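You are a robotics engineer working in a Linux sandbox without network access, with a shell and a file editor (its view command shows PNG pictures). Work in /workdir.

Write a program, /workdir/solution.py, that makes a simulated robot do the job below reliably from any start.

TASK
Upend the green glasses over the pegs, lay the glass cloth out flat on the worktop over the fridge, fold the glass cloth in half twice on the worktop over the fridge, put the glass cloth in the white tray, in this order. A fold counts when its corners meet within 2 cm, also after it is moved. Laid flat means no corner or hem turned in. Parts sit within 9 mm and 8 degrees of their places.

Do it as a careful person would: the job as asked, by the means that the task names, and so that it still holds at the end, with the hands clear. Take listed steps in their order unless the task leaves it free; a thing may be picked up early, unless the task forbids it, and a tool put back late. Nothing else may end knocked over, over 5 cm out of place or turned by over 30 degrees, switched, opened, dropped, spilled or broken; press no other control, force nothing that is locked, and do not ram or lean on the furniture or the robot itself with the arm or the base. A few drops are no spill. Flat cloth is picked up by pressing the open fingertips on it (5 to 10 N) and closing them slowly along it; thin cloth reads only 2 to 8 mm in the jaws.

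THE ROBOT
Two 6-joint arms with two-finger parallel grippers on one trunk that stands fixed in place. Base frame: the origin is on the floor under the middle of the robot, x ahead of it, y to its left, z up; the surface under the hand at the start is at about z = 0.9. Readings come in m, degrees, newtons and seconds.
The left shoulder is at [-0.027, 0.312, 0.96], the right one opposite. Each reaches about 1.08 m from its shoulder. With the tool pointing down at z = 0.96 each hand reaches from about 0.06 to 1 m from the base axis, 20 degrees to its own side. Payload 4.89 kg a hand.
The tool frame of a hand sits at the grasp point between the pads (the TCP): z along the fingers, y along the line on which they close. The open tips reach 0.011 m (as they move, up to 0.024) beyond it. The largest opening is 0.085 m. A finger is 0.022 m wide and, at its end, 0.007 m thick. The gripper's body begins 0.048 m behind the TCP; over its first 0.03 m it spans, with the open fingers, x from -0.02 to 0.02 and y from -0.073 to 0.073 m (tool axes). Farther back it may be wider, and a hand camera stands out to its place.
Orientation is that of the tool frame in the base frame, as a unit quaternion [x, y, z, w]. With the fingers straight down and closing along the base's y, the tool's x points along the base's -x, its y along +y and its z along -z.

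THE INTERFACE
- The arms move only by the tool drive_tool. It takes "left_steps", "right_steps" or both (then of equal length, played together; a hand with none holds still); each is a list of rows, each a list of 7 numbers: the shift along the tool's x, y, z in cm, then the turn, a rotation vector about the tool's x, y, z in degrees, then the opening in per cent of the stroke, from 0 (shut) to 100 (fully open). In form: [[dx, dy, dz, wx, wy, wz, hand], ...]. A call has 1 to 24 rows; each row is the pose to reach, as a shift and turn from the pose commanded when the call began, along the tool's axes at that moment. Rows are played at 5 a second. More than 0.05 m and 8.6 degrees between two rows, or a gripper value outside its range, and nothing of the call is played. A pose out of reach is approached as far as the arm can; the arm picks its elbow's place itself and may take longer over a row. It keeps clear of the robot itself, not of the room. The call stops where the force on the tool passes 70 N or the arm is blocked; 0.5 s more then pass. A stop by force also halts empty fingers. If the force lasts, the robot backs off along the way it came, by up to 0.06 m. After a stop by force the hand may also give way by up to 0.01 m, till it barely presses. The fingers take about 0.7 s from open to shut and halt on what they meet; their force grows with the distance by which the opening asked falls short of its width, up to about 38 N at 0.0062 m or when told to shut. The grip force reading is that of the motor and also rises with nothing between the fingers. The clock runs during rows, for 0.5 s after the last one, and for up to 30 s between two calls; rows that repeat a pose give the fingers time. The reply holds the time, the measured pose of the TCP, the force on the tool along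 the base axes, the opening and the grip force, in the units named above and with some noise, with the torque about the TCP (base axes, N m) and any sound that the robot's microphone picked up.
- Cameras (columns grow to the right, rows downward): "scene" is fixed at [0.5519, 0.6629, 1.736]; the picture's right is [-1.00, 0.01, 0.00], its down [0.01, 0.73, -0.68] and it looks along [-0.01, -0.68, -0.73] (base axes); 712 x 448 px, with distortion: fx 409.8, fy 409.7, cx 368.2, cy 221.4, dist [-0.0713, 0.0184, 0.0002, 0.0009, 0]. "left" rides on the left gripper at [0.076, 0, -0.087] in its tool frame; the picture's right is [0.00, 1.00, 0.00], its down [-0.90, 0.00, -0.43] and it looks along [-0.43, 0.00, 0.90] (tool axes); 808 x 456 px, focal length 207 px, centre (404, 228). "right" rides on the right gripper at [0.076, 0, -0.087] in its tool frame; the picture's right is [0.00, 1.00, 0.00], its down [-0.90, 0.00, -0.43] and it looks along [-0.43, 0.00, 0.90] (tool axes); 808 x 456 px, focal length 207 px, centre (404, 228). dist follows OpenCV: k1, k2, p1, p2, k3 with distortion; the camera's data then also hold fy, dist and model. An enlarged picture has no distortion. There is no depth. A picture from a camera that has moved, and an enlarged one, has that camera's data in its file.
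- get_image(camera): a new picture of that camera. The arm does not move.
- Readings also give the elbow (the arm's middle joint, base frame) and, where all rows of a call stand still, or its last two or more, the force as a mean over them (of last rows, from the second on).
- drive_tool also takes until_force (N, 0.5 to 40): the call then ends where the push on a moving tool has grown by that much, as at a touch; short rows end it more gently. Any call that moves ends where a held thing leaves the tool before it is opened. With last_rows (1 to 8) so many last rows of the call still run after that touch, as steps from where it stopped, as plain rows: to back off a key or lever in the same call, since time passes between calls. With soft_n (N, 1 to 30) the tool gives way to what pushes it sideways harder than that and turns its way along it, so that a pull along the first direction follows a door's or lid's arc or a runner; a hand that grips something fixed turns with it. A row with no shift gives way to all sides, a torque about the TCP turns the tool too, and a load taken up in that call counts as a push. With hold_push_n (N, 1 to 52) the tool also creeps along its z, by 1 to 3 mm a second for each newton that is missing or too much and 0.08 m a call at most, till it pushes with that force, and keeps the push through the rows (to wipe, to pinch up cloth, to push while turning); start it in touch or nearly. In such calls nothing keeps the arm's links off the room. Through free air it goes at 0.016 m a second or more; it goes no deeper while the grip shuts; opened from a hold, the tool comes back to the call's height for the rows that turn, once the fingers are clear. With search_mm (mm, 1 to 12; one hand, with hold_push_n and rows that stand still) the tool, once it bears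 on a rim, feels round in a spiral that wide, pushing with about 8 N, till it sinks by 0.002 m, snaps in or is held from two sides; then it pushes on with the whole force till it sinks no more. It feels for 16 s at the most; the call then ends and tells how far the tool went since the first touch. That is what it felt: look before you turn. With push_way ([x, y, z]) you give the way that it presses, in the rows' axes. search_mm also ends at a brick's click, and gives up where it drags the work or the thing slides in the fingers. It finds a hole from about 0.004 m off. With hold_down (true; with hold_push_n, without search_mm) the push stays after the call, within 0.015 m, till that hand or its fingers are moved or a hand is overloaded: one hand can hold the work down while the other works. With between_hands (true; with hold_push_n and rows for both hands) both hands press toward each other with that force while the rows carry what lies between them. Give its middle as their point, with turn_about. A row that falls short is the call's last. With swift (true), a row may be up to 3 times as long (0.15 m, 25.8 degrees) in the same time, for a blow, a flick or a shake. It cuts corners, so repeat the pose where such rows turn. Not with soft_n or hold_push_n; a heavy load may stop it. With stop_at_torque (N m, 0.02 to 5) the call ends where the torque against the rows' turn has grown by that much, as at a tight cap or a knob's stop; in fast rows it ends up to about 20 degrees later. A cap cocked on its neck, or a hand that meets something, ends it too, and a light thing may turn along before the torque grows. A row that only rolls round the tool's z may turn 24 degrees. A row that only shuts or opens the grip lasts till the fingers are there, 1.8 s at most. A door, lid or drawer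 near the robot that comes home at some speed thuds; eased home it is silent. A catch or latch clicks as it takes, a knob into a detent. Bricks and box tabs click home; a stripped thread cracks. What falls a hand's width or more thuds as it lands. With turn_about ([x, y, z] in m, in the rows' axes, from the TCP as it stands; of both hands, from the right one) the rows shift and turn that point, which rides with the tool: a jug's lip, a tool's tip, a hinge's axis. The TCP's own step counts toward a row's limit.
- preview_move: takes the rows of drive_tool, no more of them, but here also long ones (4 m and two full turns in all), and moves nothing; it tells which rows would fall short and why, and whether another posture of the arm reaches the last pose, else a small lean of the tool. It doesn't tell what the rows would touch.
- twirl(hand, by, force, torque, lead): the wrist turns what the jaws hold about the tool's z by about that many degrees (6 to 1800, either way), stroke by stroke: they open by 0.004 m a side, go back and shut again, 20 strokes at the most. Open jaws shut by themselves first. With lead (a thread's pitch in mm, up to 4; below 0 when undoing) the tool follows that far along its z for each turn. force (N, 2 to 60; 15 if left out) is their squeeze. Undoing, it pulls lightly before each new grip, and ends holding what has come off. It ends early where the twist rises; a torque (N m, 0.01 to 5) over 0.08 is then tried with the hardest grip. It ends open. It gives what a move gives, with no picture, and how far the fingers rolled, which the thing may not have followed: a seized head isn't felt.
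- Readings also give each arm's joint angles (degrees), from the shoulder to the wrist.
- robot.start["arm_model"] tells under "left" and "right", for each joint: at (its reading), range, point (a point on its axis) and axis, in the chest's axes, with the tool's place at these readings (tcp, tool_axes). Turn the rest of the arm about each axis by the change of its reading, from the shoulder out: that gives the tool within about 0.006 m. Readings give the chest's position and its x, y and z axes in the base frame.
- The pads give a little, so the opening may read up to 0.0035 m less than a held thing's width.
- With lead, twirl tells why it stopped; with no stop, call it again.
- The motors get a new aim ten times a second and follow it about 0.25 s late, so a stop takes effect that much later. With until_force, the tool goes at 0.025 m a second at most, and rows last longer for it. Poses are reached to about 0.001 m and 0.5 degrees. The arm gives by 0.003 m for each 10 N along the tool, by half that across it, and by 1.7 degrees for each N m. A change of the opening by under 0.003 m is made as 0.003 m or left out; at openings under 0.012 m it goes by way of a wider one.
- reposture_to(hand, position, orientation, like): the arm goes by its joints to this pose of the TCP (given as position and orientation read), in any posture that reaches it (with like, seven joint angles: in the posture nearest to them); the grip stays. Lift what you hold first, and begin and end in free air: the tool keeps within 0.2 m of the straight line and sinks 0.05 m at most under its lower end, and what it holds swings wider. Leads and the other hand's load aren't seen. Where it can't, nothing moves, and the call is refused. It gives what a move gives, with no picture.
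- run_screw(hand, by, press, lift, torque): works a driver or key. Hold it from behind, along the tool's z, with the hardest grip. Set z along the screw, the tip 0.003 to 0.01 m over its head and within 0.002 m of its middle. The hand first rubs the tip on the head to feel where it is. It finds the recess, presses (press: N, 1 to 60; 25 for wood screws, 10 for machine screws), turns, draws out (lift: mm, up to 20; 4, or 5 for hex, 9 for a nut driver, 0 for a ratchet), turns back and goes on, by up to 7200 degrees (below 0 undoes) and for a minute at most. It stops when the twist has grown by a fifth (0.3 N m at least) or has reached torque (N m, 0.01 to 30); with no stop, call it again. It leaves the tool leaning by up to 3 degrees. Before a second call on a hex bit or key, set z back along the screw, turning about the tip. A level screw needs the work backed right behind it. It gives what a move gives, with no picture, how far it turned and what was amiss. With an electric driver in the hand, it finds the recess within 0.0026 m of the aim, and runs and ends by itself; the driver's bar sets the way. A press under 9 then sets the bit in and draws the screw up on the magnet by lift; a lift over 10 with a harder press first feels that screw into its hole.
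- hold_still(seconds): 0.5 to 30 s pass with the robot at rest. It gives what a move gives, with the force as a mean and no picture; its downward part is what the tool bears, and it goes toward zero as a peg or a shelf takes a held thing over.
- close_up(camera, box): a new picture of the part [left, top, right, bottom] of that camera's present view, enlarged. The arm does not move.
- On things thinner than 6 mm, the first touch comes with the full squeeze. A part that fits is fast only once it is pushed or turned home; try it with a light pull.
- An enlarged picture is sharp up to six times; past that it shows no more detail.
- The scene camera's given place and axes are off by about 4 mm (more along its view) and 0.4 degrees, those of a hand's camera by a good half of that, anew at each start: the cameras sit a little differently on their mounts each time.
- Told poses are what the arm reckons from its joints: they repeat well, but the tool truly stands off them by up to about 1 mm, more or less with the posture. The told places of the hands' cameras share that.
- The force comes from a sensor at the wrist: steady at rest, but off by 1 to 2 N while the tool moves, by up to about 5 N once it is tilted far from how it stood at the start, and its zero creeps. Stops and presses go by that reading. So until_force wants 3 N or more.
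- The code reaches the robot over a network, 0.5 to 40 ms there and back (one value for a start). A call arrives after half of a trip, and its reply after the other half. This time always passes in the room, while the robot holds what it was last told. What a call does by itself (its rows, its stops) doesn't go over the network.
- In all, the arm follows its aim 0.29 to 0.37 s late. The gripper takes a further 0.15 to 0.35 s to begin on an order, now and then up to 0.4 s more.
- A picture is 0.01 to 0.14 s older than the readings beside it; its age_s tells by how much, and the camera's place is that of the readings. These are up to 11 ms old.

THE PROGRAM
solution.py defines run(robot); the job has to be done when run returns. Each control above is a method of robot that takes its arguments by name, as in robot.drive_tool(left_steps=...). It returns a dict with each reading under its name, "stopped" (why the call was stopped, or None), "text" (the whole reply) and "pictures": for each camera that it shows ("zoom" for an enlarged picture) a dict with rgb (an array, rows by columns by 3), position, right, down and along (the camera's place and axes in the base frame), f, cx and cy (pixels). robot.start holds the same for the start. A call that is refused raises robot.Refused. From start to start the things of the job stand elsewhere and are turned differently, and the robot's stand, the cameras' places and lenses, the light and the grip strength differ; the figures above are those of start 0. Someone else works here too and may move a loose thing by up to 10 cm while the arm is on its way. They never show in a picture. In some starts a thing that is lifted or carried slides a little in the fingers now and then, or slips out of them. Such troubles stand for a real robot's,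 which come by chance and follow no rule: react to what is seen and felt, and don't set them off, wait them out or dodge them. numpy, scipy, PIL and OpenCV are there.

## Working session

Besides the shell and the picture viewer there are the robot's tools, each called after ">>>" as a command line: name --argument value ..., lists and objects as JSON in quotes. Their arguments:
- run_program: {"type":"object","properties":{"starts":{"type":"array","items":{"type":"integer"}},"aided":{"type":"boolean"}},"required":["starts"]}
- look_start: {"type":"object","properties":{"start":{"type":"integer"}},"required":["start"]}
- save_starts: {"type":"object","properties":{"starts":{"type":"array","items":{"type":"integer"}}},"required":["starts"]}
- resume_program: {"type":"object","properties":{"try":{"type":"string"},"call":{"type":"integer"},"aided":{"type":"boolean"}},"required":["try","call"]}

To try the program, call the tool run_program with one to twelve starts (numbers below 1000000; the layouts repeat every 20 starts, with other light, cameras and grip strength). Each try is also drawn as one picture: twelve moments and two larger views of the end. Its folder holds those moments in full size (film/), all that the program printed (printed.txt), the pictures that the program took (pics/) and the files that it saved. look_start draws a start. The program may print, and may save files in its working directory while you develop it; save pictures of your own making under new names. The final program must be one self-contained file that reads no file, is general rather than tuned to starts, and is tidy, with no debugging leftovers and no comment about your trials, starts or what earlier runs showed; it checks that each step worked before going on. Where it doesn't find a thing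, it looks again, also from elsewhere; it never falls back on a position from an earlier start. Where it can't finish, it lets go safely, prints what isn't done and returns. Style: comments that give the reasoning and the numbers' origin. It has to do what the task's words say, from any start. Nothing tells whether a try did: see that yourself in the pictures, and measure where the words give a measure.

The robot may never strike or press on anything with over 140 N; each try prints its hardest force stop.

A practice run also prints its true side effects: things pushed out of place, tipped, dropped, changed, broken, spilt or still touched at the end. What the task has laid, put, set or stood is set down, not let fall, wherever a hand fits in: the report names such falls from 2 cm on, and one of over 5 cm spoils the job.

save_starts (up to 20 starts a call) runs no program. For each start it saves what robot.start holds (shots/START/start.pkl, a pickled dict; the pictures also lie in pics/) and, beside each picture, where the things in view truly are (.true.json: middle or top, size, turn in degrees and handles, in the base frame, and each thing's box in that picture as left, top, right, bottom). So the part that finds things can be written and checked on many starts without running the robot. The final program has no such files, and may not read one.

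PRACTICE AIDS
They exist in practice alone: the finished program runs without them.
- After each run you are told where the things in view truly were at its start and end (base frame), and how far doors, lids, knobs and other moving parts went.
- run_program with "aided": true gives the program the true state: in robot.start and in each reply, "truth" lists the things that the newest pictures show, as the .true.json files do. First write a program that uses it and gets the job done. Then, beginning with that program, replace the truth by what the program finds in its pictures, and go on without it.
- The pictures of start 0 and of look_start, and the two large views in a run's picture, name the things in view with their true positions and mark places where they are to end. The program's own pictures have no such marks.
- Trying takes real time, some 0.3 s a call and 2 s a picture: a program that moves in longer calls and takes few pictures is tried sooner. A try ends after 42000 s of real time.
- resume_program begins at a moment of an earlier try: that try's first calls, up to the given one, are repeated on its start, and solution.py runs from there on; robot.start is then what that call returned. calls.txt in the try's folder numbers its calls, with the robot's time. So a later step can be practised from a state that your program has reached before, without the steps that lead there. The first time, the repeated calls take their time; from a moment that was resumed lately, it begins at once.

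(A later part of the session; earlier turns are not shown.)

```bash
cd /workdir && cat src/c_sight.py
```

```text
class Map:
    """A level patch of the room as a raster: rows run along x, columns along y."""

    def __init__(self, xs, ys, cell=0.001):
        self.origin, self.cell = np.array([xs[0], ys[0]], float), cell
        self.xy = np.stack(np.meshgrid(np.arange(*xs, cell), np.arange(*ys, cell), indexing="ij"), -1)

    @classmethod
    def around(cls, xy, half, cell=0.001):
        return cls((xy[0] - half, xy[0] + half), (xy[1] - half, xy[1] + half), cell)

    def places(self, cells):
        return self.origin + self.cell * np.asarray(cells, float)

    def disc(self, radius):
        size = 2 * round(radius / self.cell) + 1
        return cv2.getStructuringElement(cv2.MORPH_ELLIPSE, (size, size))


# The wood's grain reads up to 0.3 in paleness, the cloth in the shade 0.55.
CLOTH_LIKE = 0.44
SAMPLES = Map((FRONT_EDGE + 0.02, 0.98), (-0.56, 0.38), 0.005).xy


def against_wood(picture):
    """How much yellower and how much redder than the bare worktop each pixel is, whatever the light's colour."""
    yellow, red = [picture.sample(tone, SAMPLES, TABLE) for tone in picture.tones[1:]]
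    # The wood is the reddest large surface; the cloth may cover more than half of what is seen.
    wood = red >= np.nanpercentile(red, 65) if np.isfinite(red).any() else np.ones(red.shape, bool)
    return picture.tones[1] - np.median(yellow[wood]), picture.tones[2] - np.median(red[wood])


def paleness(picture):
    """0 on the wood and about 1 on the cloth and the tray, which are 0.25 less yellow."""
    return against_wood(picture)[0] / -0.25


def clothness(picture):
    """Paleness without the lamps' sheen, which adds white to the wood's yellow where the cloth covers it up."""
    pale, light = paleness(picture), np.exp(2.2 * picture.tones[0])
    seen = picture.sample(pale, SAMPLES, TABLE)
    white = np.median(seen[seen > 0.75]) if (seen > 0.75).any() else 1.0
    yellow = (light * (1 - np.exp(2.2 * 0.25 * (pale - white)))).astype(np.float32)
    # The sheen is up to 0.1 rad across; round it the wood shows how much yellow the light gives there.
    window = np.ones((int(0.2 * picture.K[0, 0]) | 1,) * 2, np.uint8)
    wood = np.maximum(cv2.dilate(cv2.GaussianBlur(yellow, (0, 0), 3), window), 0.3 * light)
    return np.where(yellow > 0.55 * wood, 0, pale)


def greenness(picture):
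    """0 on the wood, the cloth and the wall; 1 where green glass adds 0.2 of yellow over red."""
    yellow, red = against_wood(picture)
    return (yellow - red) / 0.2


class Box:
    """Where a box-shaped thing stands. `size` is its length, its width and the levels of its top and its foot."""

    def __init__(self, size, x, y, yaw):
        self.size, self.middle, self.yaw = size, np.array([x, y], float), yaw
        self.axes = np.array([heading(yaw)[:2], heading(yaw + 90)[:2]])

    def covers(self, xy, margin):
        return (np.abs((xy - self.middle) @ self.axes.T) < np.array(self.size[:2]) / 2 + margin).all(-1)

    def peg(self, index):
        return self.middle + PEG_STEPS[index] * self.axes[0]

    def contrast(self, views):
        """The mean step across its outline in the views (picture, image that is 1 on the thing), side by side."""
        steps = []
        for axis, sign in itertools.product((0, 1), (1, -1)):
            out, half = sign * self.axes[axis], self.size[axis] / 2
            along = self.size[1 - axis] * self.axes[1 - axis]
            edge = self.middle + half * out + np.linspace(-0.42, 0.42, 24)[:, None] * along
            probes = edge + np.array([-0.005, -0.003, -0.001, 0.001, 0.003, 0.005])[:, None, None] * out
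            for picture, image in views:
                faces_camera = (picture.p[:2] - self.middle) @ out > half
                seen = picture.sample(image, probes, self.size[3 if faces_camera else 2])
                steps.append(np.nan_to_num(seen[:3].mean(0) - seen[3:].mean(0)).mean())
        return float(np.mean(steps))


def find_box(views, size, area, yaws, known):
    """The box whose outline stands out best. One that is `known` stays unless another place fits clearly better."""
    with np.errstate(invalid="ignore"):
        layers = np.array([picture.sample(image, area.xy, size[2]) for picture, image in views])
        plan = np.nan_to_num(np.nansum(layers - 0.5, 0) / np.isfinite(layers).sum(0)).astype(np.float32)
    patch, options = Map.around((0, 0), 0.2, area.cell).xy + area.cell / 2, []
    for yaw in yaws:
        inner, outline, outer = [Box(size, 0, 0, yaw).covers(patch, margin) for margin in (-0.016, 0, 0.016)]
        fit = cv2.filter2D(plan, -1, (2.0 * outline - inner - outer).astype(np.float32), borderType=cv2.BORDER_CONSTANT)
        options.append((fit.max(), *area.places(np.unravel_index(fit.argmax(), fit.shape)), yaw))
    start = np.array(max(options)[1:])
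    best = optimize.minimize(lambda place: -Box(size, *place).contrast(views), start, method="Nelder-Mead",
                             options={"initial_simplex": start + np.eye(4, 3) * (0.004, 0.004, 1.5), "maxfev": 120})
    found, contrast = Box(size, *best.x), -best.fun
    if known and (contrast < max(0.2, 2 * known.contrast(views)) or norm(found.middle - known.middle) < 0.012):
        return known
    return found if contrast > 0.1 else None


def find_board(pictures, known=None):
    """The peg board is 0.09 yellower than the worktop; what lies behind glass tells nothing."""
    views = []
    for picture in pictures:
        yellow, red = against_wood(picture)
        views.append((picture, np.where(red < -0.1, np.nan, np.clip(yellow / 0.09, 0, 1))))
    return find_box(views, BOARD, Map((0.55, 1.06), (-0.6, 0.15), 0.004), range(-130, -49, 4), known)


def find_tray(pictures, known=None):
    views = [(picture, np.clip(paleness(picture), 0, 1)) for picture in pictures]
    return find_box(views, TRAY, Map((FRONT_EDGE, 0.85), (SIDE_WALL, -0.15), 0.004), range(-32, 33, 4), known)


def rims(picture, area):
    """How well a glass's rim fits at each place: a thin dark ring, 0.14 m over the worktop."""
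    dark = np.minimum(cv2.morphologyEx(picture.tones[0], cv2.MORPH_BLACKHAT, np.ones((7, 7), np.uint8)) / 0.12, 1)
    dark = np.nan_to_num(picture.sample(dark, area.xy, TABLE + GLASS_HEIGHT))
    # The camera's place is only known to a few millimetres, which makes the ring up to 1 mm larger or smaller.
    radii = RIM_RADIUS + np.arange(-0.0015, 0.0016, 0.0005)
    on = [ring_mean(dark, radius - 0.0007, radius + 0.0007) for radius in radii]
    return np.max(on, 0) - (ring_mean(dark, 0.016, 0.0195) + ring_mean(dark, 0.027, 0.03)) / 2


def ring_mean(plan, inner, outer):
    """The mean over a ring round each place of a millimetre raster."""
    radius = np.hypot(*np.mgrid[-30:31, -30:31]) / 1000
    ring = ((radius >= inner) & (radius < outer)).astype(np.float32)
    return cv2.filter2D(plan, -1, ring / ring.sum(), borderType=cv2.BORDER_CONSTANT)


def find_glasses(pictures, board):
    """Where glasses stand off the board: rims with green inside."""
    area, found = Map((0.4, 0.9), (SIDE_WALL, 0.15)), []
    for picture in pictures:
        fit = rims(picture, area)
        green = np.nan_to_num(picture.sample(np.clip(greenness(picture), 0, 2), area.xy, TABLE + GLASS_HEIGHT))
        peaks = (fit > 0.5) & (fit == ndimage.maximum_filter(fit, 31))
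        for cell in np.argwhere(peaks & (ring_mean(green, 0, RIM_RADIUS) > 0.4)):
            if not board.covers(area.places(cell), 0.012):
                found.append((fit[tuple(cell)], area.places(cell)))
    glasses = []
    for fit, xy in sorted(found, key=lambda item: -item[0]):
        if all(norm(xy - other) > 2 * GLASS_RADIUS - 0.004 for other in glasses):
            glasses.append(xy)
    return glasses


def find_lying(pictures, posts):
    """The middle of a glass that lies on its side, and the heading of its foot; None if there is none.

    It is what all pictures show green at the level of its axis, apart from the upright glasses in `posts`.
    """
    area, level = Map((FRONT_EDGE, BACK_WALL), (SIDE_WALL, 0.4), 0.002), TABLE + GLASS_RADIUS
    upright = [at(post, z) for post in posts for z in np.arange(TABLE, post[2], 0.01)]
    for picture in pictures:
        picture.hide(upright, [GLASS_RADIUS + 0.004] * len(upright))
    green = np.fmin.reduce([picture.sample(greenness(picture), area.xy, level) for picture in pictures]) > 0.8
    green = cv2.morphologyEx(green.astype(np.uint8), cv2.MORPH_CLOSE, area.disc(0.008))
    outline = outline_of(cv2.morphologyEx(green, cv2.MORPH_OPEN, area.disc(0.012)), area)
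    if outline is None:
        return None
    middle, size, angle = cv2.minAreaRect(outline.astype(np.float32))
    print("   lying", mm(middle), mm(size))  # dev
    if not (0.11 < max(size) < 0.21 and min(size) < 0.08):
        return None
    # The thick foot makes that end the darker one.
    angle += 90 * (size[1] > size[0])
    end = Map((0.048, 0.068), (-0.016, 0.017), 0.002).xy @ spin(Z, angle)[:2, :2].T
    lighter = 0.0
    for picture in pictures:
        ahead, behind = [picture.sample(picture.tones[0], middle + sign * end, level) for sign in (1, -1)]
        lighter += np.nan_to_num(ahead - behind).mean()
    print("   lighter", round(lighter / len(pictures), 2))  # dev
    return np.array(middle), wrapped(angle + 180 * (lighter > 0))


def seen_bare(pictures, peg):
    """Whether the pictures show this peg, and none of them shows green glass over it."""
    greens = [picture.sample(greenness(picture), peg + 0.01 * RING[None], level)
              for picture in pictures for level in (BOARD_TOP + 0.03, PEG_TOP - 0.01)]
    in_sight = sum(np.isfinite(green).all() for green in greens) >= 2
    return in_sight and not any((green > 1).mean() > 0.3 for green in greens)


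def find_rim(picture, xy):
    """The middle of a rim within 12 mm of this place, or None."""
    area = Map.around(xy, 0.045)
    fit = np.where(np.linalg.norm(area.xy - xy, axis=-1) < 0.012, rims(picture, area), 0)
    return area.places(np.unravel_index(fit.argmax(), fit.shape)) if fit.max() > 0.38 else None


def outline_of(mask, area):
    """The outline of a mask's largest patch, anticlockwise from above, in metres."""
    contours = cv2.findContours(mask.astype(np.uint8), cv2.RETR_EXTERNAL, cv2.CHAIN_APPROX_NONE)[0]
    if not contours:
        return None
    points = area.places(max(contours, key=cv2.contourArea)[:, 0, ::-1])
    return points if cv2.contourArea(points.astype(np.float32), True) > 0 else points[::-1]


def line_through(points):
    along_x, along_y, x, y = cv2.fitLine(points.astype(np.float32), cv2.DIST_L1, 0, 1e-4, 1e-3).ravel()
    return np.array([x, y], float), np.array([along_x, along_y], float)


def cross(a, b):
    return a[..., 0] * b[..., 1] - a[..., 1] * b[..., 0]


class Corner:
    """A corner's tip and the heading into it; its first edge lies clockwise of the second, by `angle`.

    `free` is how far both edges run straight, which tells how much of it lies open.
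    """

    def __init__(self, tip_xy, inward, angle=90.0, long_first=None, free=0.0, match=0.0):
        self.p, self.heading, self.angle = np.array(tip_xy[:2], float), inward, angle
        self.long_first, self.free, self.match, self.inward = long_first, free, match, heading(inward)[:2]

    def edge(self, first):
        return self.heading + (-0.5 if first else 0.5) * self.angle

    def length(self, first):
        return CLOTH_LENGTH if self.long_first == first else CLOTH_WIDTH

    def leads_to(self, place, first):
        """The odds that this edge of an open corner ends at a spur there, going by its bearing and its distance."""
        if not self.match:
            return 0.0
        inside = wrapped(bearing(place - self.p) - self.edge(first)) * (1 if first else -1)
        share = norm(place - self.p) / self.length(first)
        return float(-25 < inside < 15 and share < 1.04) * min(2.5 * share - 1.2, 1.0)

    def moved(self, tip_xy):
        return Corner(tip_xy, self.heading, self.angle, self.long_first, self.free, self.match)


INSIDE_CORNER = np.arange(0.006, 0.05, 0.001)


def lines_match(red, first):
    """How well a corner's patch correlates with red lines across its rows, 40 mm apart from `first` on.

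    The outline may miss the red hem, which shifts them by up to 9 mm and slants them a little.
    """
    def match(shift, slope):
        off = (INSIDE_CORNER[:, None] + slope * (INSIDE_CORNER - 0.025) - first - shift + 0.02) % 0.04 - 0.02
        lines = np.exp(-0.5 * (off / 0.002) ** 2)
        return unit(lines - lines.mean()).ravel() @ unit(red - red.mean()).ravel()

    return max(itertools.starmap(match, itertools.product(np.arange(-0.009, 0.0055, 0.001), (-0.1, 0, 0.1))))


def true_corner(outline, index, pictures):
    """The cloth's own corner at this point of its outline, or None where folds make the bend.

    The red lines are 40 mm apart. One runs along each long edge, and the first cross line lies 20 mm
    from the short edge: so the lines tell an own corner, and which of its edges is the long one.
    """
    point, reach = outline[index], np.arange(7, 36)
    lines = [line_through(outline[(index + s * reach) % len(outline)]) for s in (1, -1)]
    u, v = [way * np.sign(way @ (on - point)) for on, way in lines]
    angle = math.degrees(math.atan2(cross(u, v), u @ v))
    if not 62 < angle < 118:
        return None
    meet = lines[0][0] + u * cross(lines[1][0] - lines[0][0], v) / cross(u, v)
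    if norm(meet - point) > 0.011:
        return None
    patch = meet + INSIDE_CORNER[:, None, None] * u + INSIDE_CORNER[None, :, None] * v
    for picture in sorted(pictures, key=lambda picture: norm(picture.p[:2] - point)):
        red = picture.sample(picture.tones[2], patch, TABLE + 0.002)
        if np.isnan(red).any():
            continue
        # Open corners match by 0.8 or more; folds seldom reach 0.7.
        first, second = [(lines_match(rows, 0.02) + lines_match(rows.T, 0.04)) / math.sqrt(2) for rows in (red, red.T)]
        if max(first, second) > 0.7:
            edges = [outline[(index + s * np.arange(7, 90)) % len(outline)] - meet for s in (1, -1)]
            free = min((edge @ way)[np.cumsum(np.abs(cross(edge, way)) > 0.007) == 0].max(initial=0)
                       for edge, way in zip(edges, (u, v)))
            return Corner((meet + point) / 2, bearing(u + v), angle, bool(first > second), free, max(first, second))
    return None


class Sheet:
    """The cloth as it lies: its outline, the box round it, and those of its own corners that lie open."""

    def __init__(self, outline, pictures):
        self.outline, self.pictures = outline, pictures
        self.area = cv2.contourArea(outline.astype(np.float32))
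        self.share = self.area / (CLOTH_LENGTH * CLOTH_WIDTH)
        middle, _, angle = cv2.minAreaRect(outline.astype(np.float32))
        self.middle, self.yaw = np.array(middle, float), (angle + 45) % 90 - 45
        # Anticlockwise: near left, near right, far right, far left.
        self.ends = [Corner(outline[np.argmin(outline @ heading(inward)[:2])], inward)
                     for inward in self.yaw - 45 + 90 * np.arange(4)]
        self.sides = np.array([norm(self.ends[(i + 1) % 4].p - self.ends[i].p) for i in range(4)])
        self.width, self.depth = self.sides[0::2].mean(), self.sides[1::2].mean()
        self.overhangs = (outline[:, 0] < FRONT_EDGE + 0.0105).sum() > 40
        ahead, behind = np.roll(outline, -18, 0) - outline, np.roll(outline, 18, 0) - outline
        bend = np.arctan2(cross(ahead, behind), (ahead * behind).sum(1)) % (2 * math.pi)
        sharp = np.flatnonzero((bend < math.radians(130)) & (bend == ndimage.minimum_filter1d(bend, 41, mode="wrap")))
        self.corners = []
        for corner in filter(None, (true_corner(outline, i, pictures) for i in sharp)):
            if all(norm(corner.p - known.p) > 0.02 for known in self.corners):
                self.corners.append(corner)

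    def near_ends(self):
        return {side: end.p for side, end in zip(SIDES, self.ends)}

    def red_line(self, about):
        """How far behind the near hem the red line runs that is about this far from it; the pattern is off centre."""
        forward, picture = heading(self.yaw)[:2], self.pictures[0]
        ahead, aside = (self.outline - self.ends[0].p) @ forward, cross(forward, self.outline - self.middle)
        hem = self.outline[(ahead < 0.015) & (np.abs(aside) < self.width / 2 - 0.025)]
        if not len(hem):
            return about
        behind = about + np.arange(-0.012, 0.012, 0.0005)
        red = picture.sample(picture.tones[2], hem[:, None] + behind[:, None] * forward, TABLE + 0.003)
        return reddest(behind, red) or about

    def spurs(self):
        """Where the outline juts out, the farthest from the middle first: these are often bunched-up corners."""
        ahead, behind = np.roll(self.outline, -50, 0), np.roll(self.outline, 50, 0)
        inward = (ahead + behind) / 2 - self.outline
        jut = np.linalg.norm(inward, axis=1) * np.sign(cross(ahead - self.outline, behind - self.outline))
        jut = ndimage.gaussian_filter1d(jut, 2, mode="wrap")
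        peaks = np.flatnonzero((jut > 0.018) & (jut == ndimage.maximum_filter1d(jut, 81, mode="wrap")))
        spurs = [Corner(self.outline[i], bearing(inward[i]), 0.0, free=jut[i]) for i in peaks]
        return sorted(spurs, key=lambda spur: -norm(spur.p - self.middle))

    def far_hold(self):
        """The farthest place on it, within reach, where open fingers (0.1 m across) both bear on it, or nearly."""
        mask = np.zeros(WORKTOP.xy.shape[:2], np.uint8)
        cells = np.round((self.outline - WORKTOP.origin) / WORKTOP.cell).astype(np.int32)
        cv2.fillPoly(mask, [cells[:, ::-1].copy()], 1)
        depth = ndimage.distance_transform_edt(mask) * WORKTOP.cell
        merit = np.minimum(depth, 0.06) + 0.05 * (depth - np.abs(WORKTOP.xy[..., 0] - 0.66))
        return WORKTOP.places(np.unravel_index(merit.argmax(), merit.shape))

    def slant(self):
        """By how much the far hem lies to the left of where it would be in a rectangle."""
        near, far = self.ends[0].p + self.ends[1].p, self.ends[2].p + self.ends[3].p
        return (far - near) / 2 @ unit(self.ends[0].p - self.ends[1].p + self.ends[3].p - self.ends[2].p)

    def curl(self, pictures):
        """How much higher than the far corners a near one stands, from a left and a right picture.

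        The two cameras are about as far apart as they are high, so a raised tip seems shifted by its height.
        """
        shifts = []
        for end in self.ends:
            area = Map.around(end.p + 0.02 * end.inward, 0.07)
            outlines = [pale_outline([picture], area, np.zeros(area.xy.shape[:2], bool)) for picture in pictures]
            left, right = [end.p if seen is None else seen[np.argmin(seen @ end.inward)] for seen in outlines]
            shifts.append(right[1] - left[1])
        print("   curl", mm(shifts))  # dev
        return max(shifts[:2]) - np.mean(shifts[2:])

    def is_folded(self, layers):
        """It has the size of a half or a quarter: the outline shows no layer that stands out by more than 2 cm."""
        size = np.array([CLOTH_WIDTH / 2, 2 * CLOTH_LENGTH / layers])
        off = np.sort(self.sides) - np.repeat(size, 2) + 0.005
        return np.abs(off).max() < 0.022 and 0.9 < self.area / size.prod() < 1.08

    def is_flat(self, ironings):
        """All four corners lie open, and no hem is turned in: the outline keeps to their straight joins.

        The cameras make a flat cloth 0.92 to 0.97 of its area and up to 25 mm short; the more often it has
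        been ironed without change, the likelier the fault is theirs, or a kink's that stands up.
        """
        corners = np.array([end.p for end in self.ends], np.float32)
        dents = [cv2.pointPolygonTest(corners, tuple(map(float, point)), True) for point in self.outline[::5]]
        print("   dent", round(1000 * max(dents)), round(1000 * min(dents)))  # dev
        # 3 mm behind its tip a corner is up to 18 mm across; a turned-in tip leaves it blunter.
        blunt = max(np.ptp(cross(self.outline[(self.outline - end.p) @ end.inward < 0.003], end.inward))
                    for end in self.ends)
        print("   blunt", round(1000 * blunt))  # dev
        doubt = min(ironings, 7)
        full = np.sort(self.sides) > np.repeat([CLOTH_WIDTH, CLOTH_LENGTH], 2) - 0.027 - 0.001 * doubt
        # A tip that only curls up hides its red lines, but stays sharp.
        open_corners = len(self.corners) + (blunt < 0.014 or doubt > 5)
        return (open_corners >= 4 and self.share > 0.928 - 0.003 * doubt and full.all()
                and max(dents) < 0.02 and (blunt < 0.02 or doubt == 7)
                and (corners > (0.325, -0.235)).all() and (corners < (0.815, 0.355)).all())


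def pale_outline(pictures, area, without):
    """The largest pale patch in the first picture; the others fill its blind spots and rule out the lamp's glare."""
    views = [picture.sample(clothness(picture), area.xy, TABLE + 0.002) for picture in pictures]
    pale, possible = views[0], ~without & (area.xy[..., 0] > FRONT_EDGE + 0.009)
    for view in views[1:]:
        possible &= cv2.dilate((~(view < CLOTH_LIKE)).astype(np.uint8), area.disc(0.004)) > 0
        pale = np.where(np.isnan(pale), view, pale)
    mask = cv2.morphologyEx(((pale > CLOTH_LIKE) & possible).astype(np.uint8), cv2.MORPH_CLOSE, area.disc(0.002))
    outline = outline_of(cv2.morphologyEx(mask, cv2.MORPH_OPEN, area.disc(0.002)), area)
    return outline if outline is not None and len(outline) > 100 else None


def cloth_in(tray, picture):
    """The folded cloth's red lines fill the tray's floor, and nothing pale lies on the wood round the rim."""
    area = Map.around(tray.middle, 0.19)
    red = np.nan_to_num(picture.sample(picture.tones[2], area.xy, TABLE + 0.014))
    lines = (cv2.morphologyEx(red, cv2.MORPH_TOPHAT, area.disc(0.006)) > 0.06).astype(np.uint8)
    # The lines are 40 mm apart, so that no place on the cloth is more than 20 mm from one.
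    covered = cv2.morphologyEx(lines, cv2.MORPH_CLOSE, area.disc(0.03))[tray.covers(area.xy, -0.025)].mean()
    wood = (area.xy > (FRONT_EDGE + 0.025, tray.middle[1] - 0.05)).all(-1)
    around = wood & tray.covers(area.xy, 0.04) & ~tray.covers(area.xy, 0.012)
    outside = (picture.sample(clothness(picture), area.xy, TRAY_TOP)[around] > CLOTH_LIKE).mean()
    print("   in tray", round(covered, 2), round(outside, 3))  # dev
    return covered > 0.6 and outside < 0.05


def steepest_rise(places, lines):
    """Where the rows of `lines` rise most steeply, and by how much in 3 mm, going by the median of what is seen."""
    profile = np.ma.median(np.ma.masked_invalid(lines), 0).filled(np.nan)
    slope = np.nan_to_num(ndimage.gaussian_filter1d(profile, 2, order=1, mode="nearest"))
    return float(places[slope.argmax()]), 6 * slope.max()


def reddest(places, lines):
    """Where the rows of `lines` cross a red line, or None."""
    profile = np.ma.masked_invalid(lines).mean(0).filled(0)
    profile = ndimage.gaussian_filter1d(profile - np.median(profile), 3)
    return float(places[profile.argmax()]) if profile.max() > 0.03 else None


def find_overhang(picture, corner, outward, line):
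    """Where a corner that juts over the worktop's edge would lie if it did not droop, and the camera's error along x.

    The worktop's edge is at a known place, which gives that error. The hem itself is hard to tell from the
    floor, so it is reckoned from the red line that runs `line` behind it. None if the edges are not seen.
    """
    xs, outs = FRONT_EDGE + np.arange(-0.03, 0.08, 0.0005), np.arange(-0.07, 0.07, 0.0005)
    places = np.stack(np.meshgrid(xs, corner[1] + outward * outs, indexing="ij"), -1)
    yellow = picture.sample(picture.tones[1], places, TABLE)
    red = picture.sample(picture.tones[2], places, TABLE + 0.003)
    # The side hem is sought right behind the edge, or farther in where a lamp's sheen bleaches the wood.
    rises = [steepest_rise(outs, yellow[np.abs(xs - FRONT_EDGE - behind) < 0.008])
             for behind in (0.016, 0.034, 0.052, 0.07)]
    side, border = max(rises, key=lambda rise: min(rise[1], 0.12))
    edge, wood = steepest_rise(xs, yellow[:, outs > min(side + 0.012, 0.06)].T)
    print("   over", round(wood, 2), round(border, 2), round(1000 * side))  # dev
    if min(wood, border) < 0.05 or abs(edge - FRONT_EDGE) > 0.012 or abs(side) > 0.045:
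        return None
    hem, error = corner[0], edge - FRONT_EDGE
    if line:
        near = np.abs(xs - error - hem - line) < 0.019
        seen = reddest(xs[near], red[near][:, np.abs(outs - side + 0.026) < 0.012].T)
        hem = seen - error - line if seen else hem
    return np.array([hem, corner[1] + outward * side]), error
```

```bash
cd /workdir && cat src/d_glass.py; cat t_cp.py; ls runs/072_start158; cat runs/072_start158/printed.txt; wc -l runs/072_start158/calls.txt
```

```text
# One hand cannot upend a glass between its neighbours and the wall. So the right hand lifts it by its
# top, the left one takes its middle here and rolls it over, and the right one takes it back by its foot.
# At this height the turning glass and both hands pass over any glass that still stands.
MEETING = Pose([0.55, -0.02, 1.125], down(-70, 52))
UPWARD = -MEETING.R[:, 0]
MEETING_AXES = np.array([MEETING.R[:, 1], np.cross(UPWARD, MEETING.R[:, 1]), UPWARD]).T
# From the first two places the right hand's camera sees every rim from nearly above, and the whole board.
# The other two are for a second look.
GLASS_LOOKOUTS = ((0.63, -0.19, 1.23), (0.73, -0.41, 1.21)), ((0.76, -0.2, 1.21), (0.57, -0.38, 1.23))
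# Open worktop that both hands reach, for laying down a fallen glass; and where a hand waits while the other works.
CLEARING = np.array([0.52, 0.1])
WAITING = {"left": Pose([0.45, 0.42, 1.22], down()), "right": Pose([0.45, -0.42, 1.22], down())}
LEFT_WAY_IN = Pose([0.45, 0.2, 1.22], down(-30, 20))
# 10 mm under the glass's width gives the full squeeze, and little to undo if nothing is there.
GRIP_OPENING = 0.038


def meeting(lean, off=0.0):
    """The right hand at the upper end of the glass whose middle is at the meeting place, or `off` it."""
    return Pose(MEETING.p + UPWARD * (GLASS_HEIGHT / 2 - GRIP_DEPTH + off), MEETING_AXES @ down(0, lean))


def rolled(degrees):
    return Pose(MEETING.p, MEETING.R @ spin(Z, -degrees))


def astride(xy, yaw):
    """The way down onto the middle of a lying glass; the fingertips end 4 mm over the worktop."""
    return [Pose(at(xy, z), down(yaw)) for z in (CARRY, TABLE + 0.11, TABLE + GLASS_RADIUS + 0.002)]


class GlassWork:
    """Upends the glasses over the pegs."""

    def __init__(self, body):
        self.body, self.board, self.lean, self.vacant = body, None, 0.0, HUB[:2]
        self.filled, self.standing, self.lying, self.missed, self.count = [], [], None, [], 0
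        self.hub_joints = body.arms["right"].solve(stack([Pose(HUB, down())]), body.joints("right")[None])[0][0]

    @functools.cache
    def approaches(self, post, opening, leans=LEANS):
        return Approaches(self.body.arms["right"], self.hub_joints, post, post[2], opening, leans)

    @staticmethod
    def post(xy, level):
        """A glass as (x, y, top), rounded to 4 mm so that the ways worked out for it serve after the next look."""
        return (*np.round(xy / 0.004) * 0.004, level + GLASS_HEIGHT)

    def upended(self):
        return [self.post(self.board.peg(j), BOARD_TOP) for j in self.filled]

    def upright(self):
        return [self.post(xy, TABLE) for xy in self.standing] + self.upended()

    def holds(self, side):
        return GRIP_OPENING + 0.003 < self.body.width(side) < 2 * GLASS_RADIUS + 0.006

    def check_hold(self, side):
        if not self.holds(side):
            raise Trouble("the %s hand holds no glass" % side)

    def doubt(self, xy, complaint):
        """A near look has missed a glass. If a second survey finds it at the same place, it is that look that errs."""
        if all(norm(xy - place) > 0.006 for place in self.missed):
            self.missed.append(xy)
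            raise Trouble(complaint)

    def grip(self, side):
        self.body.jaws(4, **{side: GRIP_OPENING})
        self.check_hold(side)

    def survey(self):
        """Find the board and the glasses, and see that those put on the pegs are there."""
        body, pictures, self.lying = self.body, [], None
        body.opening["right"] = 0.0
        for lookouts in GLASS_LOOKOUTS:
            for lookout in sorted(lookouts, key=lambda lookout: norm(lookout - body.aim["right"].p)):
                body.go(right=Pose(lookout, down()))
                pictures.append(body.look("right", [144, 0, 664, 294]))
                dev_glass(body, "survey")  # dev
            self.board = find_board(pictures, self.board)
            if self.board is not None:
                self.standing = find_glasses(pictures, self.board)
                self.filled = [j for j in self.filled if not seen_bare(pictures, self.board.peg(j))]
                self.count = max(self.count, len(self.standing) + len(self.filled))
                print("   seen", mm(self.board.middle), round(self.board.yaw, 1), *map(mm, self.standing), self.filled)  # dev
                if len(self.standing) + len(self.filled) >= len(PEG_STEPS):
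                    return
        if self.board is None:
            raise Trouble("the peg board is not in sight")
        self.lying = find_lying(pictures, self.upright())
        self.count = max(self.count, len(self.upright()) + (self.lying is not None))

    def take(self, xy, yaw):
        """Lift a glass by its top, looking twice on the way down in case it has been moved."""
        body, R = self.body, down(yaw, self.lean)
        body.opening["right"] = TAKE_OPENING
        for height in (CARRY, TABLE + GLASS_HEIGHT + 0.05):
            body.go(right=Pose(at(xy, height), R))
            seen = find_rim(body.look("right"), xy)
            dev_glass(body, "hover")  # dev
            if seen is None:
                self.doubt(xy, "the glass is no longer where it stood")
            # From low down a leaning hand sees the rim too flatly to place it better.
            xy = seen if height == CARRY and seen is not None else xy
        on = Pose(at(xy, TABLE + GLASS_HEIGHT - GRIP_DEPTH), R)
        if body.play(body.tracks({"right": [on]}, 0.01), until_force=6):
            raise Trouble("the fingers met something above the glass")
        self.grip("right")
        body.go(right=[on.shifted(0.02 * Z), Pose(at(xy, CARRY), R), Pose(HUB, down(0, self.lean))])
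        self.check_hold("right")

    def turn_over(self, new_lean):
        body, lean = self.body, self.lean
        body.go(right=[meeting(lean, 0.03), meeting(lean)])
        body.go(step=0.025, left=MEETING)
        self.grip("left")
        body.jaws(right=TAKE_OPENING)
        body.go(right=[meeting(lean, 0.09), meeting(new_lean, 0.09)])
        body.go(turn=15, left=[rolled(90), rolled(180)])
        self.take_over(180, new_lean)

    def take_over(self, roll, lean):
        """The right hand takes the glass by its foot from the left one."""
        body = self.body
        self.check_hold("left")
        body.look("right"); dev_glass(body, "rolled")  # dev
        body.go(step=0.02, right=meeting(lean))
        self.grip("right")
        self.lean = lean
        body.jaws(left=TAKE_OPENING)
        body.go(left=rolled(roll).back(0.12))
        body.go(turn=15, left=[rolled(roll / 2).back(0.12), MEETING.back(0.12)])
        body.go(right=meeting(lean, 0.03))

    def lay_down(self, side, yaw):
        """Lay a glass that is held by its middle in the clearing."""
        body, way = self.body, astride(CLEARING, yaw)
        body.go(**{side: way[:2]})
        body.play(body.tracks({side: [way[2].shifted(-0.004 * Z)]}, 0.005), until_force=5)
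        body.jaws(**{side: TAKE_OPENING})
        body.go(**{side: way[0]})

    def pick_up(self):
        """Take a fallen glass by its middle; False if neither hand has room there.

        The left hand then holds it as it does in turning one over. What only the right hand reaches is laid out for it.
        """
        body, (xy, foot) = self.body, self.lying
        posts = self.upright() + [(*self.board.peg(j), PEG_TOP) for j in range(len(PEG_STEPS))]
        for (side, usual), flip in itertools.product((("left", 20), ("right", -20)), (0, 180)):
            yaw, other = wrapped(foot + flip), SIDES[side == "left"]
            ways = {side: [body.aim[side], Pose(at(xy, CARRY), down(usual)), *astride(xy, yaw)],
                    other: [WAITING[other]]}
            if abs(yaw - usual) < 130 and body.room(ways, LEAVE_OPENING, posts) > 0.003:
                break
        else:
            return False
        say("   picks up with", side, mm(xy), round(foot))  # dev
        body.opening.update(left=TAKE_OPENING, right=TAKE_OPENING)
        body.go(**{other: WAITING[other]})
        body.opening[side] = LEAVE_OPENING + 0.004
        body.go(**{side: ways[side][1:4]})
        seen = find_lying([body.look(side)], self.upright())
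        dev_glass(body, "astride")  # dev
        # The near look tells the place across the glass's axis best; along it, each slanting view errs by up to 2 cm.
        if seen is not None and norm(seen[0] - xy) < 0.04:
            xy = xy + cross(heading(yaw), seen[0] - xy) * heading(yaw + 90)[:2]
        else:
            self.doubt(xy, "the fallen glass has rolled away")
        way = astride(xy, yaw)
        body.go(**{side: way[1]})
        body.play(body.tracks({side: way[2:]}, 0.01), until_force=6)
        if body.fingertips(side)[2] > TABLE + 0.02:
            raise Trouble("the fingers met something beside the fallen glass")
        self.grip(side)
        body.go(**{side: [way[0], Pose(at(xy, CARRY), down(usual))]})
        self.check_hold(side)
        if side == "right":
            self.lay_down(side, usual)
            body.go(right=Pose(HUB, down()))
            body.go(left=[LEFT_WAY_IN, MEETING.back(0.12)])
            return True
        free = {j: self.post(self.board.peg(j), BOARD_TOP) for j in range(len(PEG_STEPS)) if j not in self.filled}
        (*_, lean), peg = max((self.approaches(free[j], LEAVE_OPENING).best(self.upright()), j) for j in free)
        body.go(left=[rolled(90).back(0.06), rolled(flip).back(0.06), rolled(flip)])
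        body.go(right=[Pose(HUB + (0, -0.1, 0.05), down(0, lean)), meeting(lean, 0.09)])
        self.take_over(flip, lean)
        self.put(peg)
        return True

    def hover(self, xy, level):
        """Carry the held glass over a place, with the hand turned so that it will have room down there."""
        yaw = self.approaches(self.post(xy, level), LEAVE_OPENING, (self.lean,)).best(self.upright())[2]
        self.body.go(right=Pose(at(xy, CARRY), down(yaw, self.lean)))
        self.check_hold("right")

    def set_down(self, level, leeway=0.03):
        """Lower the held glass till it touches; let go only if it then stands on this level.

        It may have slid up to 3 cm in the fingers; a touch above that is a peg's head.
        """
        body, over, seat = self.body, self.body.aim["right"], level + GLASS_HEIGHT - GRIP_DEPTH
        touched = body.play(body.tracks({"right": [Pose(at(over.p, seat - 0.03), over.R)]}, 0.005), until_force=5)
        print("   seat", round(1000 * (body.pose("right").p[2] - seat)), body.force("right"), bool(touched))  # dev
        self.check_hold("right")
        stands = bool(touched) and body.pose("right").p[2] < seat + leeway
        if stands:
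            body.jaws(right=LEAVE_OPENING)
        body.go(right=over)
        return stands

    def put(self, peg):
        """Set the glass over a peg, looking on the way in case the board has been moved."""
        body = self.body
        for _ in range(4):
            body.go(right=Pose(HUB, down(0, self.lean)))
            board, pictures = self.board, [body.look("right")]
            dev_glass(body, "hub")  # dev
            self.hover(board.peg(peg), BOARD_TOP)
            self.board = find_board(pictures + [body.look("right")], board)
            dev_glass(body, "over peg")  # dev
            if self.board is board and self.set_down(BOARD_TOP):
                self.filled.append(peg)
                return
        raise Trouble("the glass does not go over its peg")

    def recover(self):
        """After a mishap: get both hands clear, and put a glass that is still held back on the worktop."""
        body = self.body
        body.note(body.robot.hold_still(seconds=0.5))
        held = [side for side in SIDES if body.opening[side] == GRIP_OPENING and self.holds(side)]
        if "right" not in held:
            body.jaws(right=TAKE_OPENING)
            body.go(right=Pose(at(body.aim["right"].p, CARRY), body.aim["right"].R))
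            body.go(right=WAITING["right"])
        if held == ["left"]:
            body.go(left=Pose(at(body.aim["left"].p, CARRY), body.aim["left"].R))
            self.lay_down("left", 20)
        body.jaws(left=TAKE_OPENING)
        if norm(body.aim["left"].p - MEETING.p) < 0.1:
            body.go(left=body.aim["left"].back(0.12))
        body.go(left=[Pose(at(body.aim["left"].p, max(CARRY, body.aim["left"].p[2])), body.aim["left"].R),
                      rolled(90).back(0.12), MEETING.back(0.12)])
        if "right" in held:
            body.go(right=[Pose(at(body.aim["right"].p, CARRY), body.aim["right"].R), Pose(HUB, down(0, self.lean))])
            self.hover(self.vacant, TABLE)
            if not self.set_down(TABLE, GLASS_HEIGHT / 2):
                raise Trouble("the glass cannot be set down")

    def upend_one(self):
        free = [j for j in range(len(PEG_STEPS)) if j not in self.filled]
        glasses = [self.post(xy, TABLE) for xy in self.standing]
        pegs = [self.post(self.board.peg(j), BOARD_TOP) for j in free]
        takes = [self.approaches(post, TAKE_OPENING) for post in glasses]
        puts = [self.approaches(post, LEAVE_OPENING) for post in pegs]
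        i, j = plan_order(takes, puts, glasses, pegs, self.upended())
        others = glasses[:i] + glasses[i + 1:] + self.upended()
        (yaw, lean), new_lean = takes[i].best(others)[2:], puts[j].best(others)[3]
        print("glass", mm(self.standing[i]), round(takes[i].best(others)[1], 3), yaw, lean, "peg", free[j], np.array(puts[j].best(others)[1:]))  # dev
        self.vacant, self.lean = self.standing.pop(i), lean
        self.take(self.vacant, yaw)
        self.turn_over(new_lean)
        self.put(free[j])

    def upend_all(self):
        body = self.body
        body.opening["left"] = TAKE_OPENING
        body.go(left=[LEFT_WAY_IN, MEETING.back(0.12)])
        for _ in range(20):
            self.survey()
            if len(self.filled) == len(PEG_STEPS):
                break
            try:
                if self.lying is not None and self.pick_up():
                    continue
                if not self.standing:
                    break
                self.upend_one()
            except Trouble as trouble:
                print("Going on with the glasses, though %s." % trouble)
                say("glass:", str(trouble)[:60])  # dev
                self.recover()
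        if not self.filled or len(self.filled) < min(self.count, len(PEG_STEPS)):
            raise Trouble("%d of %d glasses are on the pegs" % (len(self.filled), self.count))
        body.go(left=[LEFT_WAY_IN, LOOKOUTS["left"]])
from t_cn import *
d=glob.glob(f'runs/{int(sys.argv[1]):03d}_start{sys.argv[2]}')[0]; P=by_call(d); sel=eval(sys.argv[3]); w=int(sys.argv[4]) if len(sys.argv)>4 else 466
ims=[]
for n,t,f in P:
    if n in sel:
        im=cv2.resize(cv2.imread(f),(w,round(w*456/808)),interpolation=cv2.INTER_AREA); cv2.putText(im,f"c{n} {t:.0f}s",(3,14),0,.5,(0,255,255),1); ims.append(im)
cv2.imwrite('v/a.png',grid(ims))
calls.txt
film
film.png
pics
printed.txt
solution.py
Going on with the glasses, though the right hand holds no glass.
Going on with the glasses, though the right hand holds no glass.
Stopped, as 4 of 5 glasses are on the pegs. Not done: upending the glasses; laying the cloth flat and folding it; the second fold; putting the cloth in the tray.
201 runs/072_start158/calls.txt
```

```bash
cd /workdir && cat runs/072_start158/calls.txt | cut -c1-150 | head -5; grep -n "get_image\|close_up\|hold_still" runs/072_start158/calls.txt | cut -c1-70 | tr '\n' ';'; ls runs/072_start158/pics | wc -l
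```

```text
1 3.5 s drive_tool
2 6.2 s drive_tool
3 6.2 s close_up
4 8.5 s drive_tool
5 8.6 s close_up
3:3 6.2 s close_up;5:5 8.6 s close_up;7:7 13.0 s get_image;9:9 14.6 s get_image;26:26 51.0 s get_image;28:28 53.4 s get_image;34:34 66.9 s close_up;36:36 69.2 s close_up;38:38 71.5 s get_image;40:40 73.1 s get_image;57:57 109.8 s get_image;59:59 112.1 s get_image;65:65 126.7 s close_up;67:67 129.1 s close_up;69:69 131.8 s get_image;71:71 133.3 s get_image;76:76 144.3 s hold_still;84:84 160.2 s close_up;86:86 162.6 s close_up;88:88 164.9 s close_up;90:90 167.3 s close_up;92:92 172.3 s get_image;94:94 173.9 s get_image;111:111 212.4 s get_image;113:113 215.6 s get_image;119:119 230.5 s close_up;121:121 232.8 s close_up;123:123 235.3 s close_up;125:125 237.6 s close_up;127:127 241.5 s get_image;129:129 243.1 s get_image;134:134 252.7 s hold_still;142:142 268.6 s close_up;144:144 270.9 s close_up;146:146 273.4 s close_up;148:148 275.8 s close_up;151:151 284.7 s get_image;163:163 315.2 s close_up;165:165 317.6 s close_up;167:167 320.2 s close_up;169:169 322.5 s close_up;173:173 333.6 s get_image;187:187 367.5 s get_image;189:189 370.9 s get_image;195:195 386.1 s close_up;197:197 388.4 s close_up;199:199 390.9 s close_up;201:201 393.2 s close_up;98
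```

View /workdir/runs/072_start158/film.png

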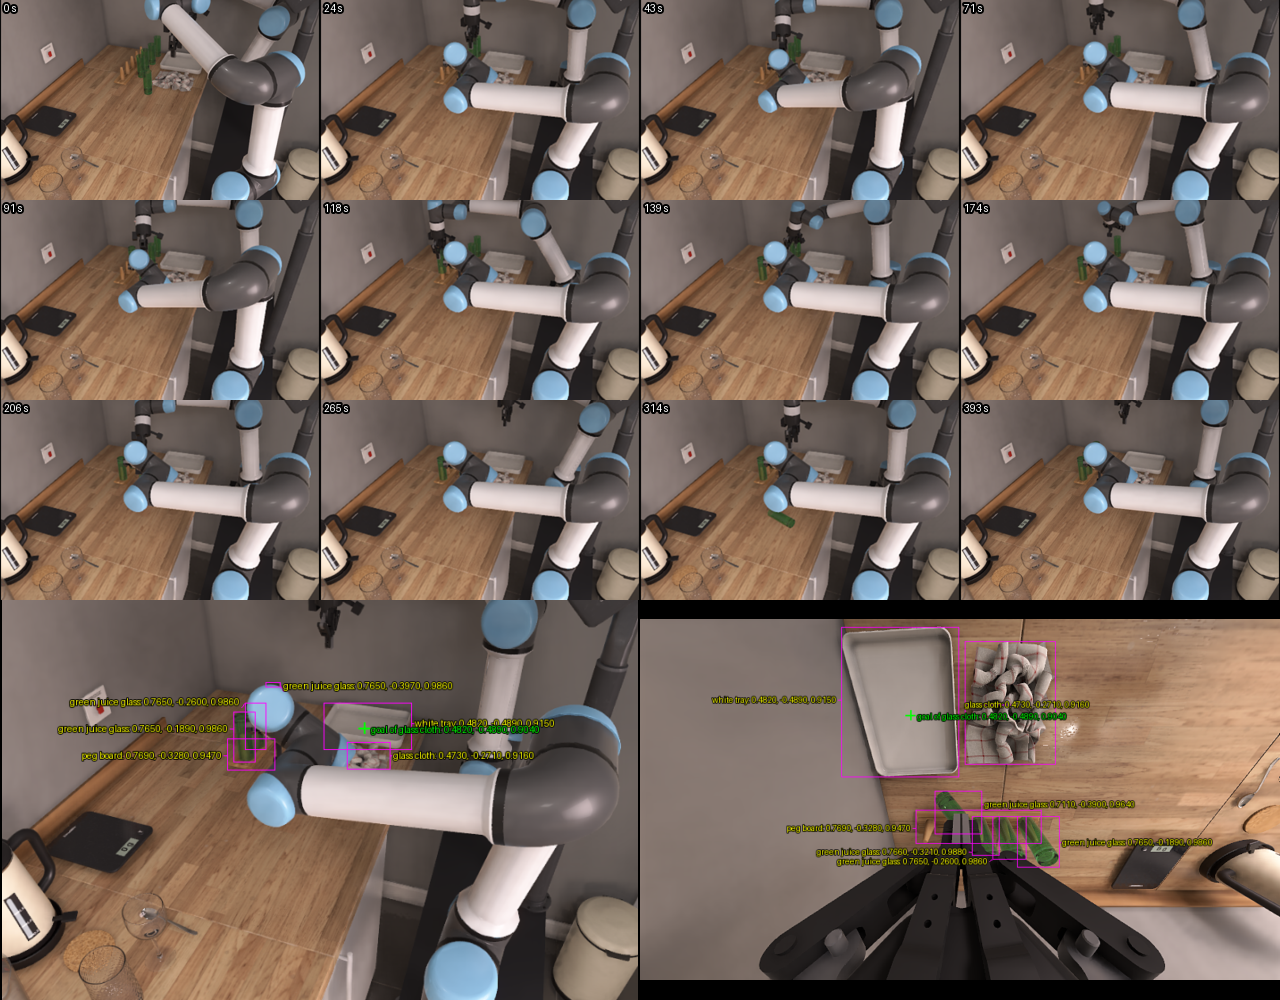

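```bash
cd /workdir && python t_cp.py 72 158 "(65,67,69,71,75,84,86,88,90,127,129,133)" 466; sed -n 66,84p runs/072_start158/calls.txt | tr '\n' ';'; sed -n 126,142p runs/072_start158/calls.txt | tr '\n' ';'; cat t_cn.py | head -30
```

```text
66 129.0 s drive_tool;67 129.1 s close_up;68 131.7 s drive_tool;69 131.8 s get_image;70 133.3 s drive_tool;71 133.3 s get_image;72 136.9 s drive_tool;73 139.0 s drive_tool;74 140.6 s drive_tool;75 143.3 s drive_tool;76 144.3 s hold_still;77 146.2 s drive_tool;78 147.3 s drive_tool;79 149.8 s drive_tool;80 151.1 s drive_tool;81 156.6 s drive_tool;82 157.7 s drive_tool;83 160.2 s drive_tool;84 160.2 s close_up;126 241.5 s drive_tool;127 241.5 s get_image;128 243.1 s drive_tool;129 243.1 s get_image;130 246.7 s drive_tool;131 248.8 s drive_tool;132 250.3 s drive_tool;133 251.7 s drive_tool;134 252.7 s hold_still;135 254.6 s drive_tool;136 255.7 s drive_tool;137 258.2 s drive_tool;138 259.5 s drive_tool;139 265.0 s drive_tool;140 266.1 s drive_tool;141 268.6 s drive_tool;142 268.6 s close_up;# pictures of a run by call number
from t_c1 import *
def by_call(d):
    F=[f for f in sorted(glob.glob(d+'/pics/*.png'),key=lambda f:int(f.split('/')[-1].split('_')[0])) if not f.split('/')[-1].startswith('000_')]
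    T=[(n,t) for n,t,name in calls(d) if name in('close_up','get_image')]
    assert len(F)==len(T),(len(F),len(T))
    return [(n,t,f) for (n,t),f in zip(T,F)]
def surveys_of(d):
    P=by_call(d); out=[]
    for (n,t,f),(m,u,g) in zip(P,P[1:]):
        if m==n+1 and 'zoom' in f and 'zoom' in g:
            a=json.load(open(f[:-4]+'.json'))['position']; b=json.load(open(g[:-4]+'.json'))['position']
            if a[2]>1.3 and b[2]>1.29 and abs(a[1]-.21)<.02: out.append((n,t,[f,g]))
    return out
def top(fs,k=400):
    a,b=pair(fs); im=np.hstack([plan(b,.27,.8,-.3,0,k=k),plan(a,.27,.8,0,.4,k=k)])
    return np.clip(im*(150/np.percentile(im,95)*1.35),0,255).astype(np.uint8)
def grid(ims,w=1400):
    n=max(1,w//ims[0].shape[1]); ims=ims+[ims[0]*0]*(-len(ims)%n)
    return np.vstack([np.hstack(ims[i:i+n]) for i in range(0,len(ims),n)])
if __name__=='__main__':
    ims=[]
    for s in eval(sys.argv[2]):
        d=glob.glob(f'runs/{int(sys.argv[1]):03d}_start{s}')[0]
        for i,(n,t,fs) in enumerate(surveys_of(d)):
            if i not in eval(sys.argv[3]): continue
            im=top(fs); S=sheet_of(fs,s); cv2.putText(im,f"{s} c{n} {t:.0f}s",(3,14),0,.5,(0,255,255),1); ims.append(im)
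            if S: sys.stderr.write(f"{s} c{n} {t:.0f} {S.share:.3f} {np.round(S.sides*1000)} n{len(S.corners)} slant {S.slant()*1000:.0f}\n")
    cv2.imwrite('v/a.png',grid(ims))
```

View /workdir/v/a.png

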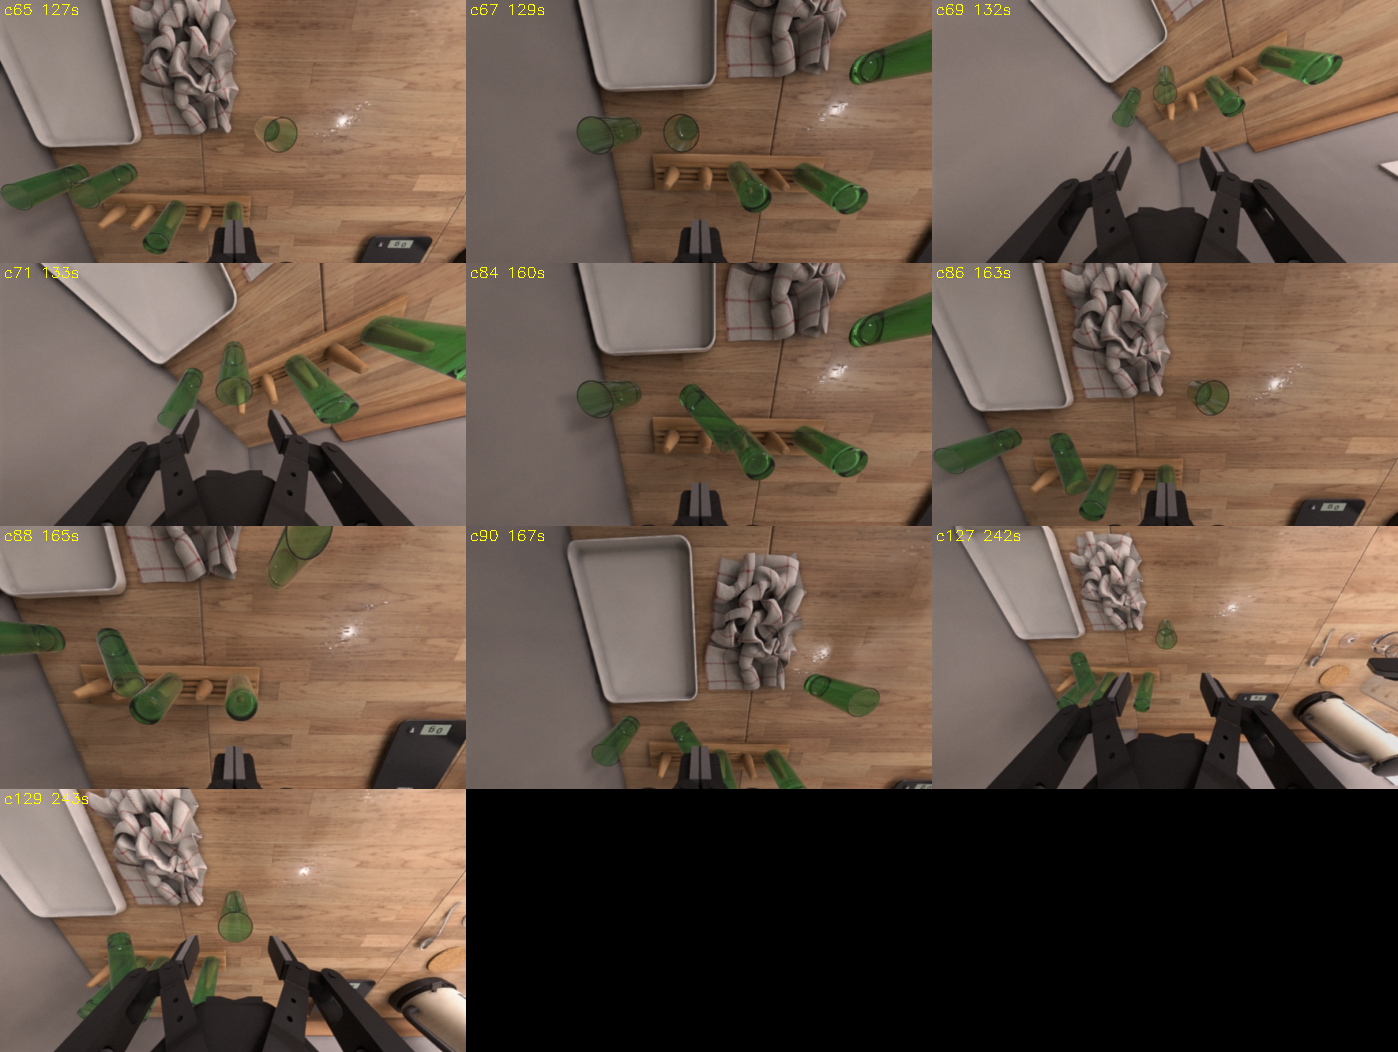

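```bash
cd /workdir && cat runs/072_start151/printed.txt; python t_cn.py 72 "(151,)" "range(30)"
```

```text
Going on with the cloth, though a corner of the cloth is not where it was.
Going on with the cloth, though a corner of the cloth is not where it was.
Done: the glasses are on the pegs and the folded cloth is in the tray.151 c163 319 0.255 [133. 223. 165. 229.] n1 slant -14
151 c168 333 0.421 [177. 238. 202. 261.] n2 slant 47
151 c198 390 0.653 [408. 192. 411. 214.] n2 slant 16
151 c206 410 0.707 [382. 187. 409. 275.] n1 slant 8
151 c218 421 0.706 [382. 188. 408. 277.] n1 slant 9
151 c230 432 0.706 [382. 187. 409. 275.] n1 slant 8
151 c249 480 0.713 [417. 260. 429. 211.] n2 slant -13
151 c258 501 0.924 [427. 305. 420. 286.] n4 slant -13
151 c266 519 0.929 [300. 430. 294. 431.] n3 slant 28
151 c274 536 0.920 [433. 275. 428. 300.] n4 slant -14
151 c283 560 0.946 [433. 302. 428. 308.] n4 slant -15
151 c291 575 0.960 [438. 304. 433. 309.] n4 slant -9
151 c298 590 0.956 [435. 305. 434. 308.] n4 slant -6
151 c326 635 0.493 [435. 153. 441. 154.] n4 slant 10
151 c334 652 0.484 [152. 439. 163. 440.] n2 slant -6
151 c362 699 0.244 [168. 218. 148. 211.] n3 slant 20
151 c371 720 0.243 [151. 212. 153. 221.] n2 slant 16
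```

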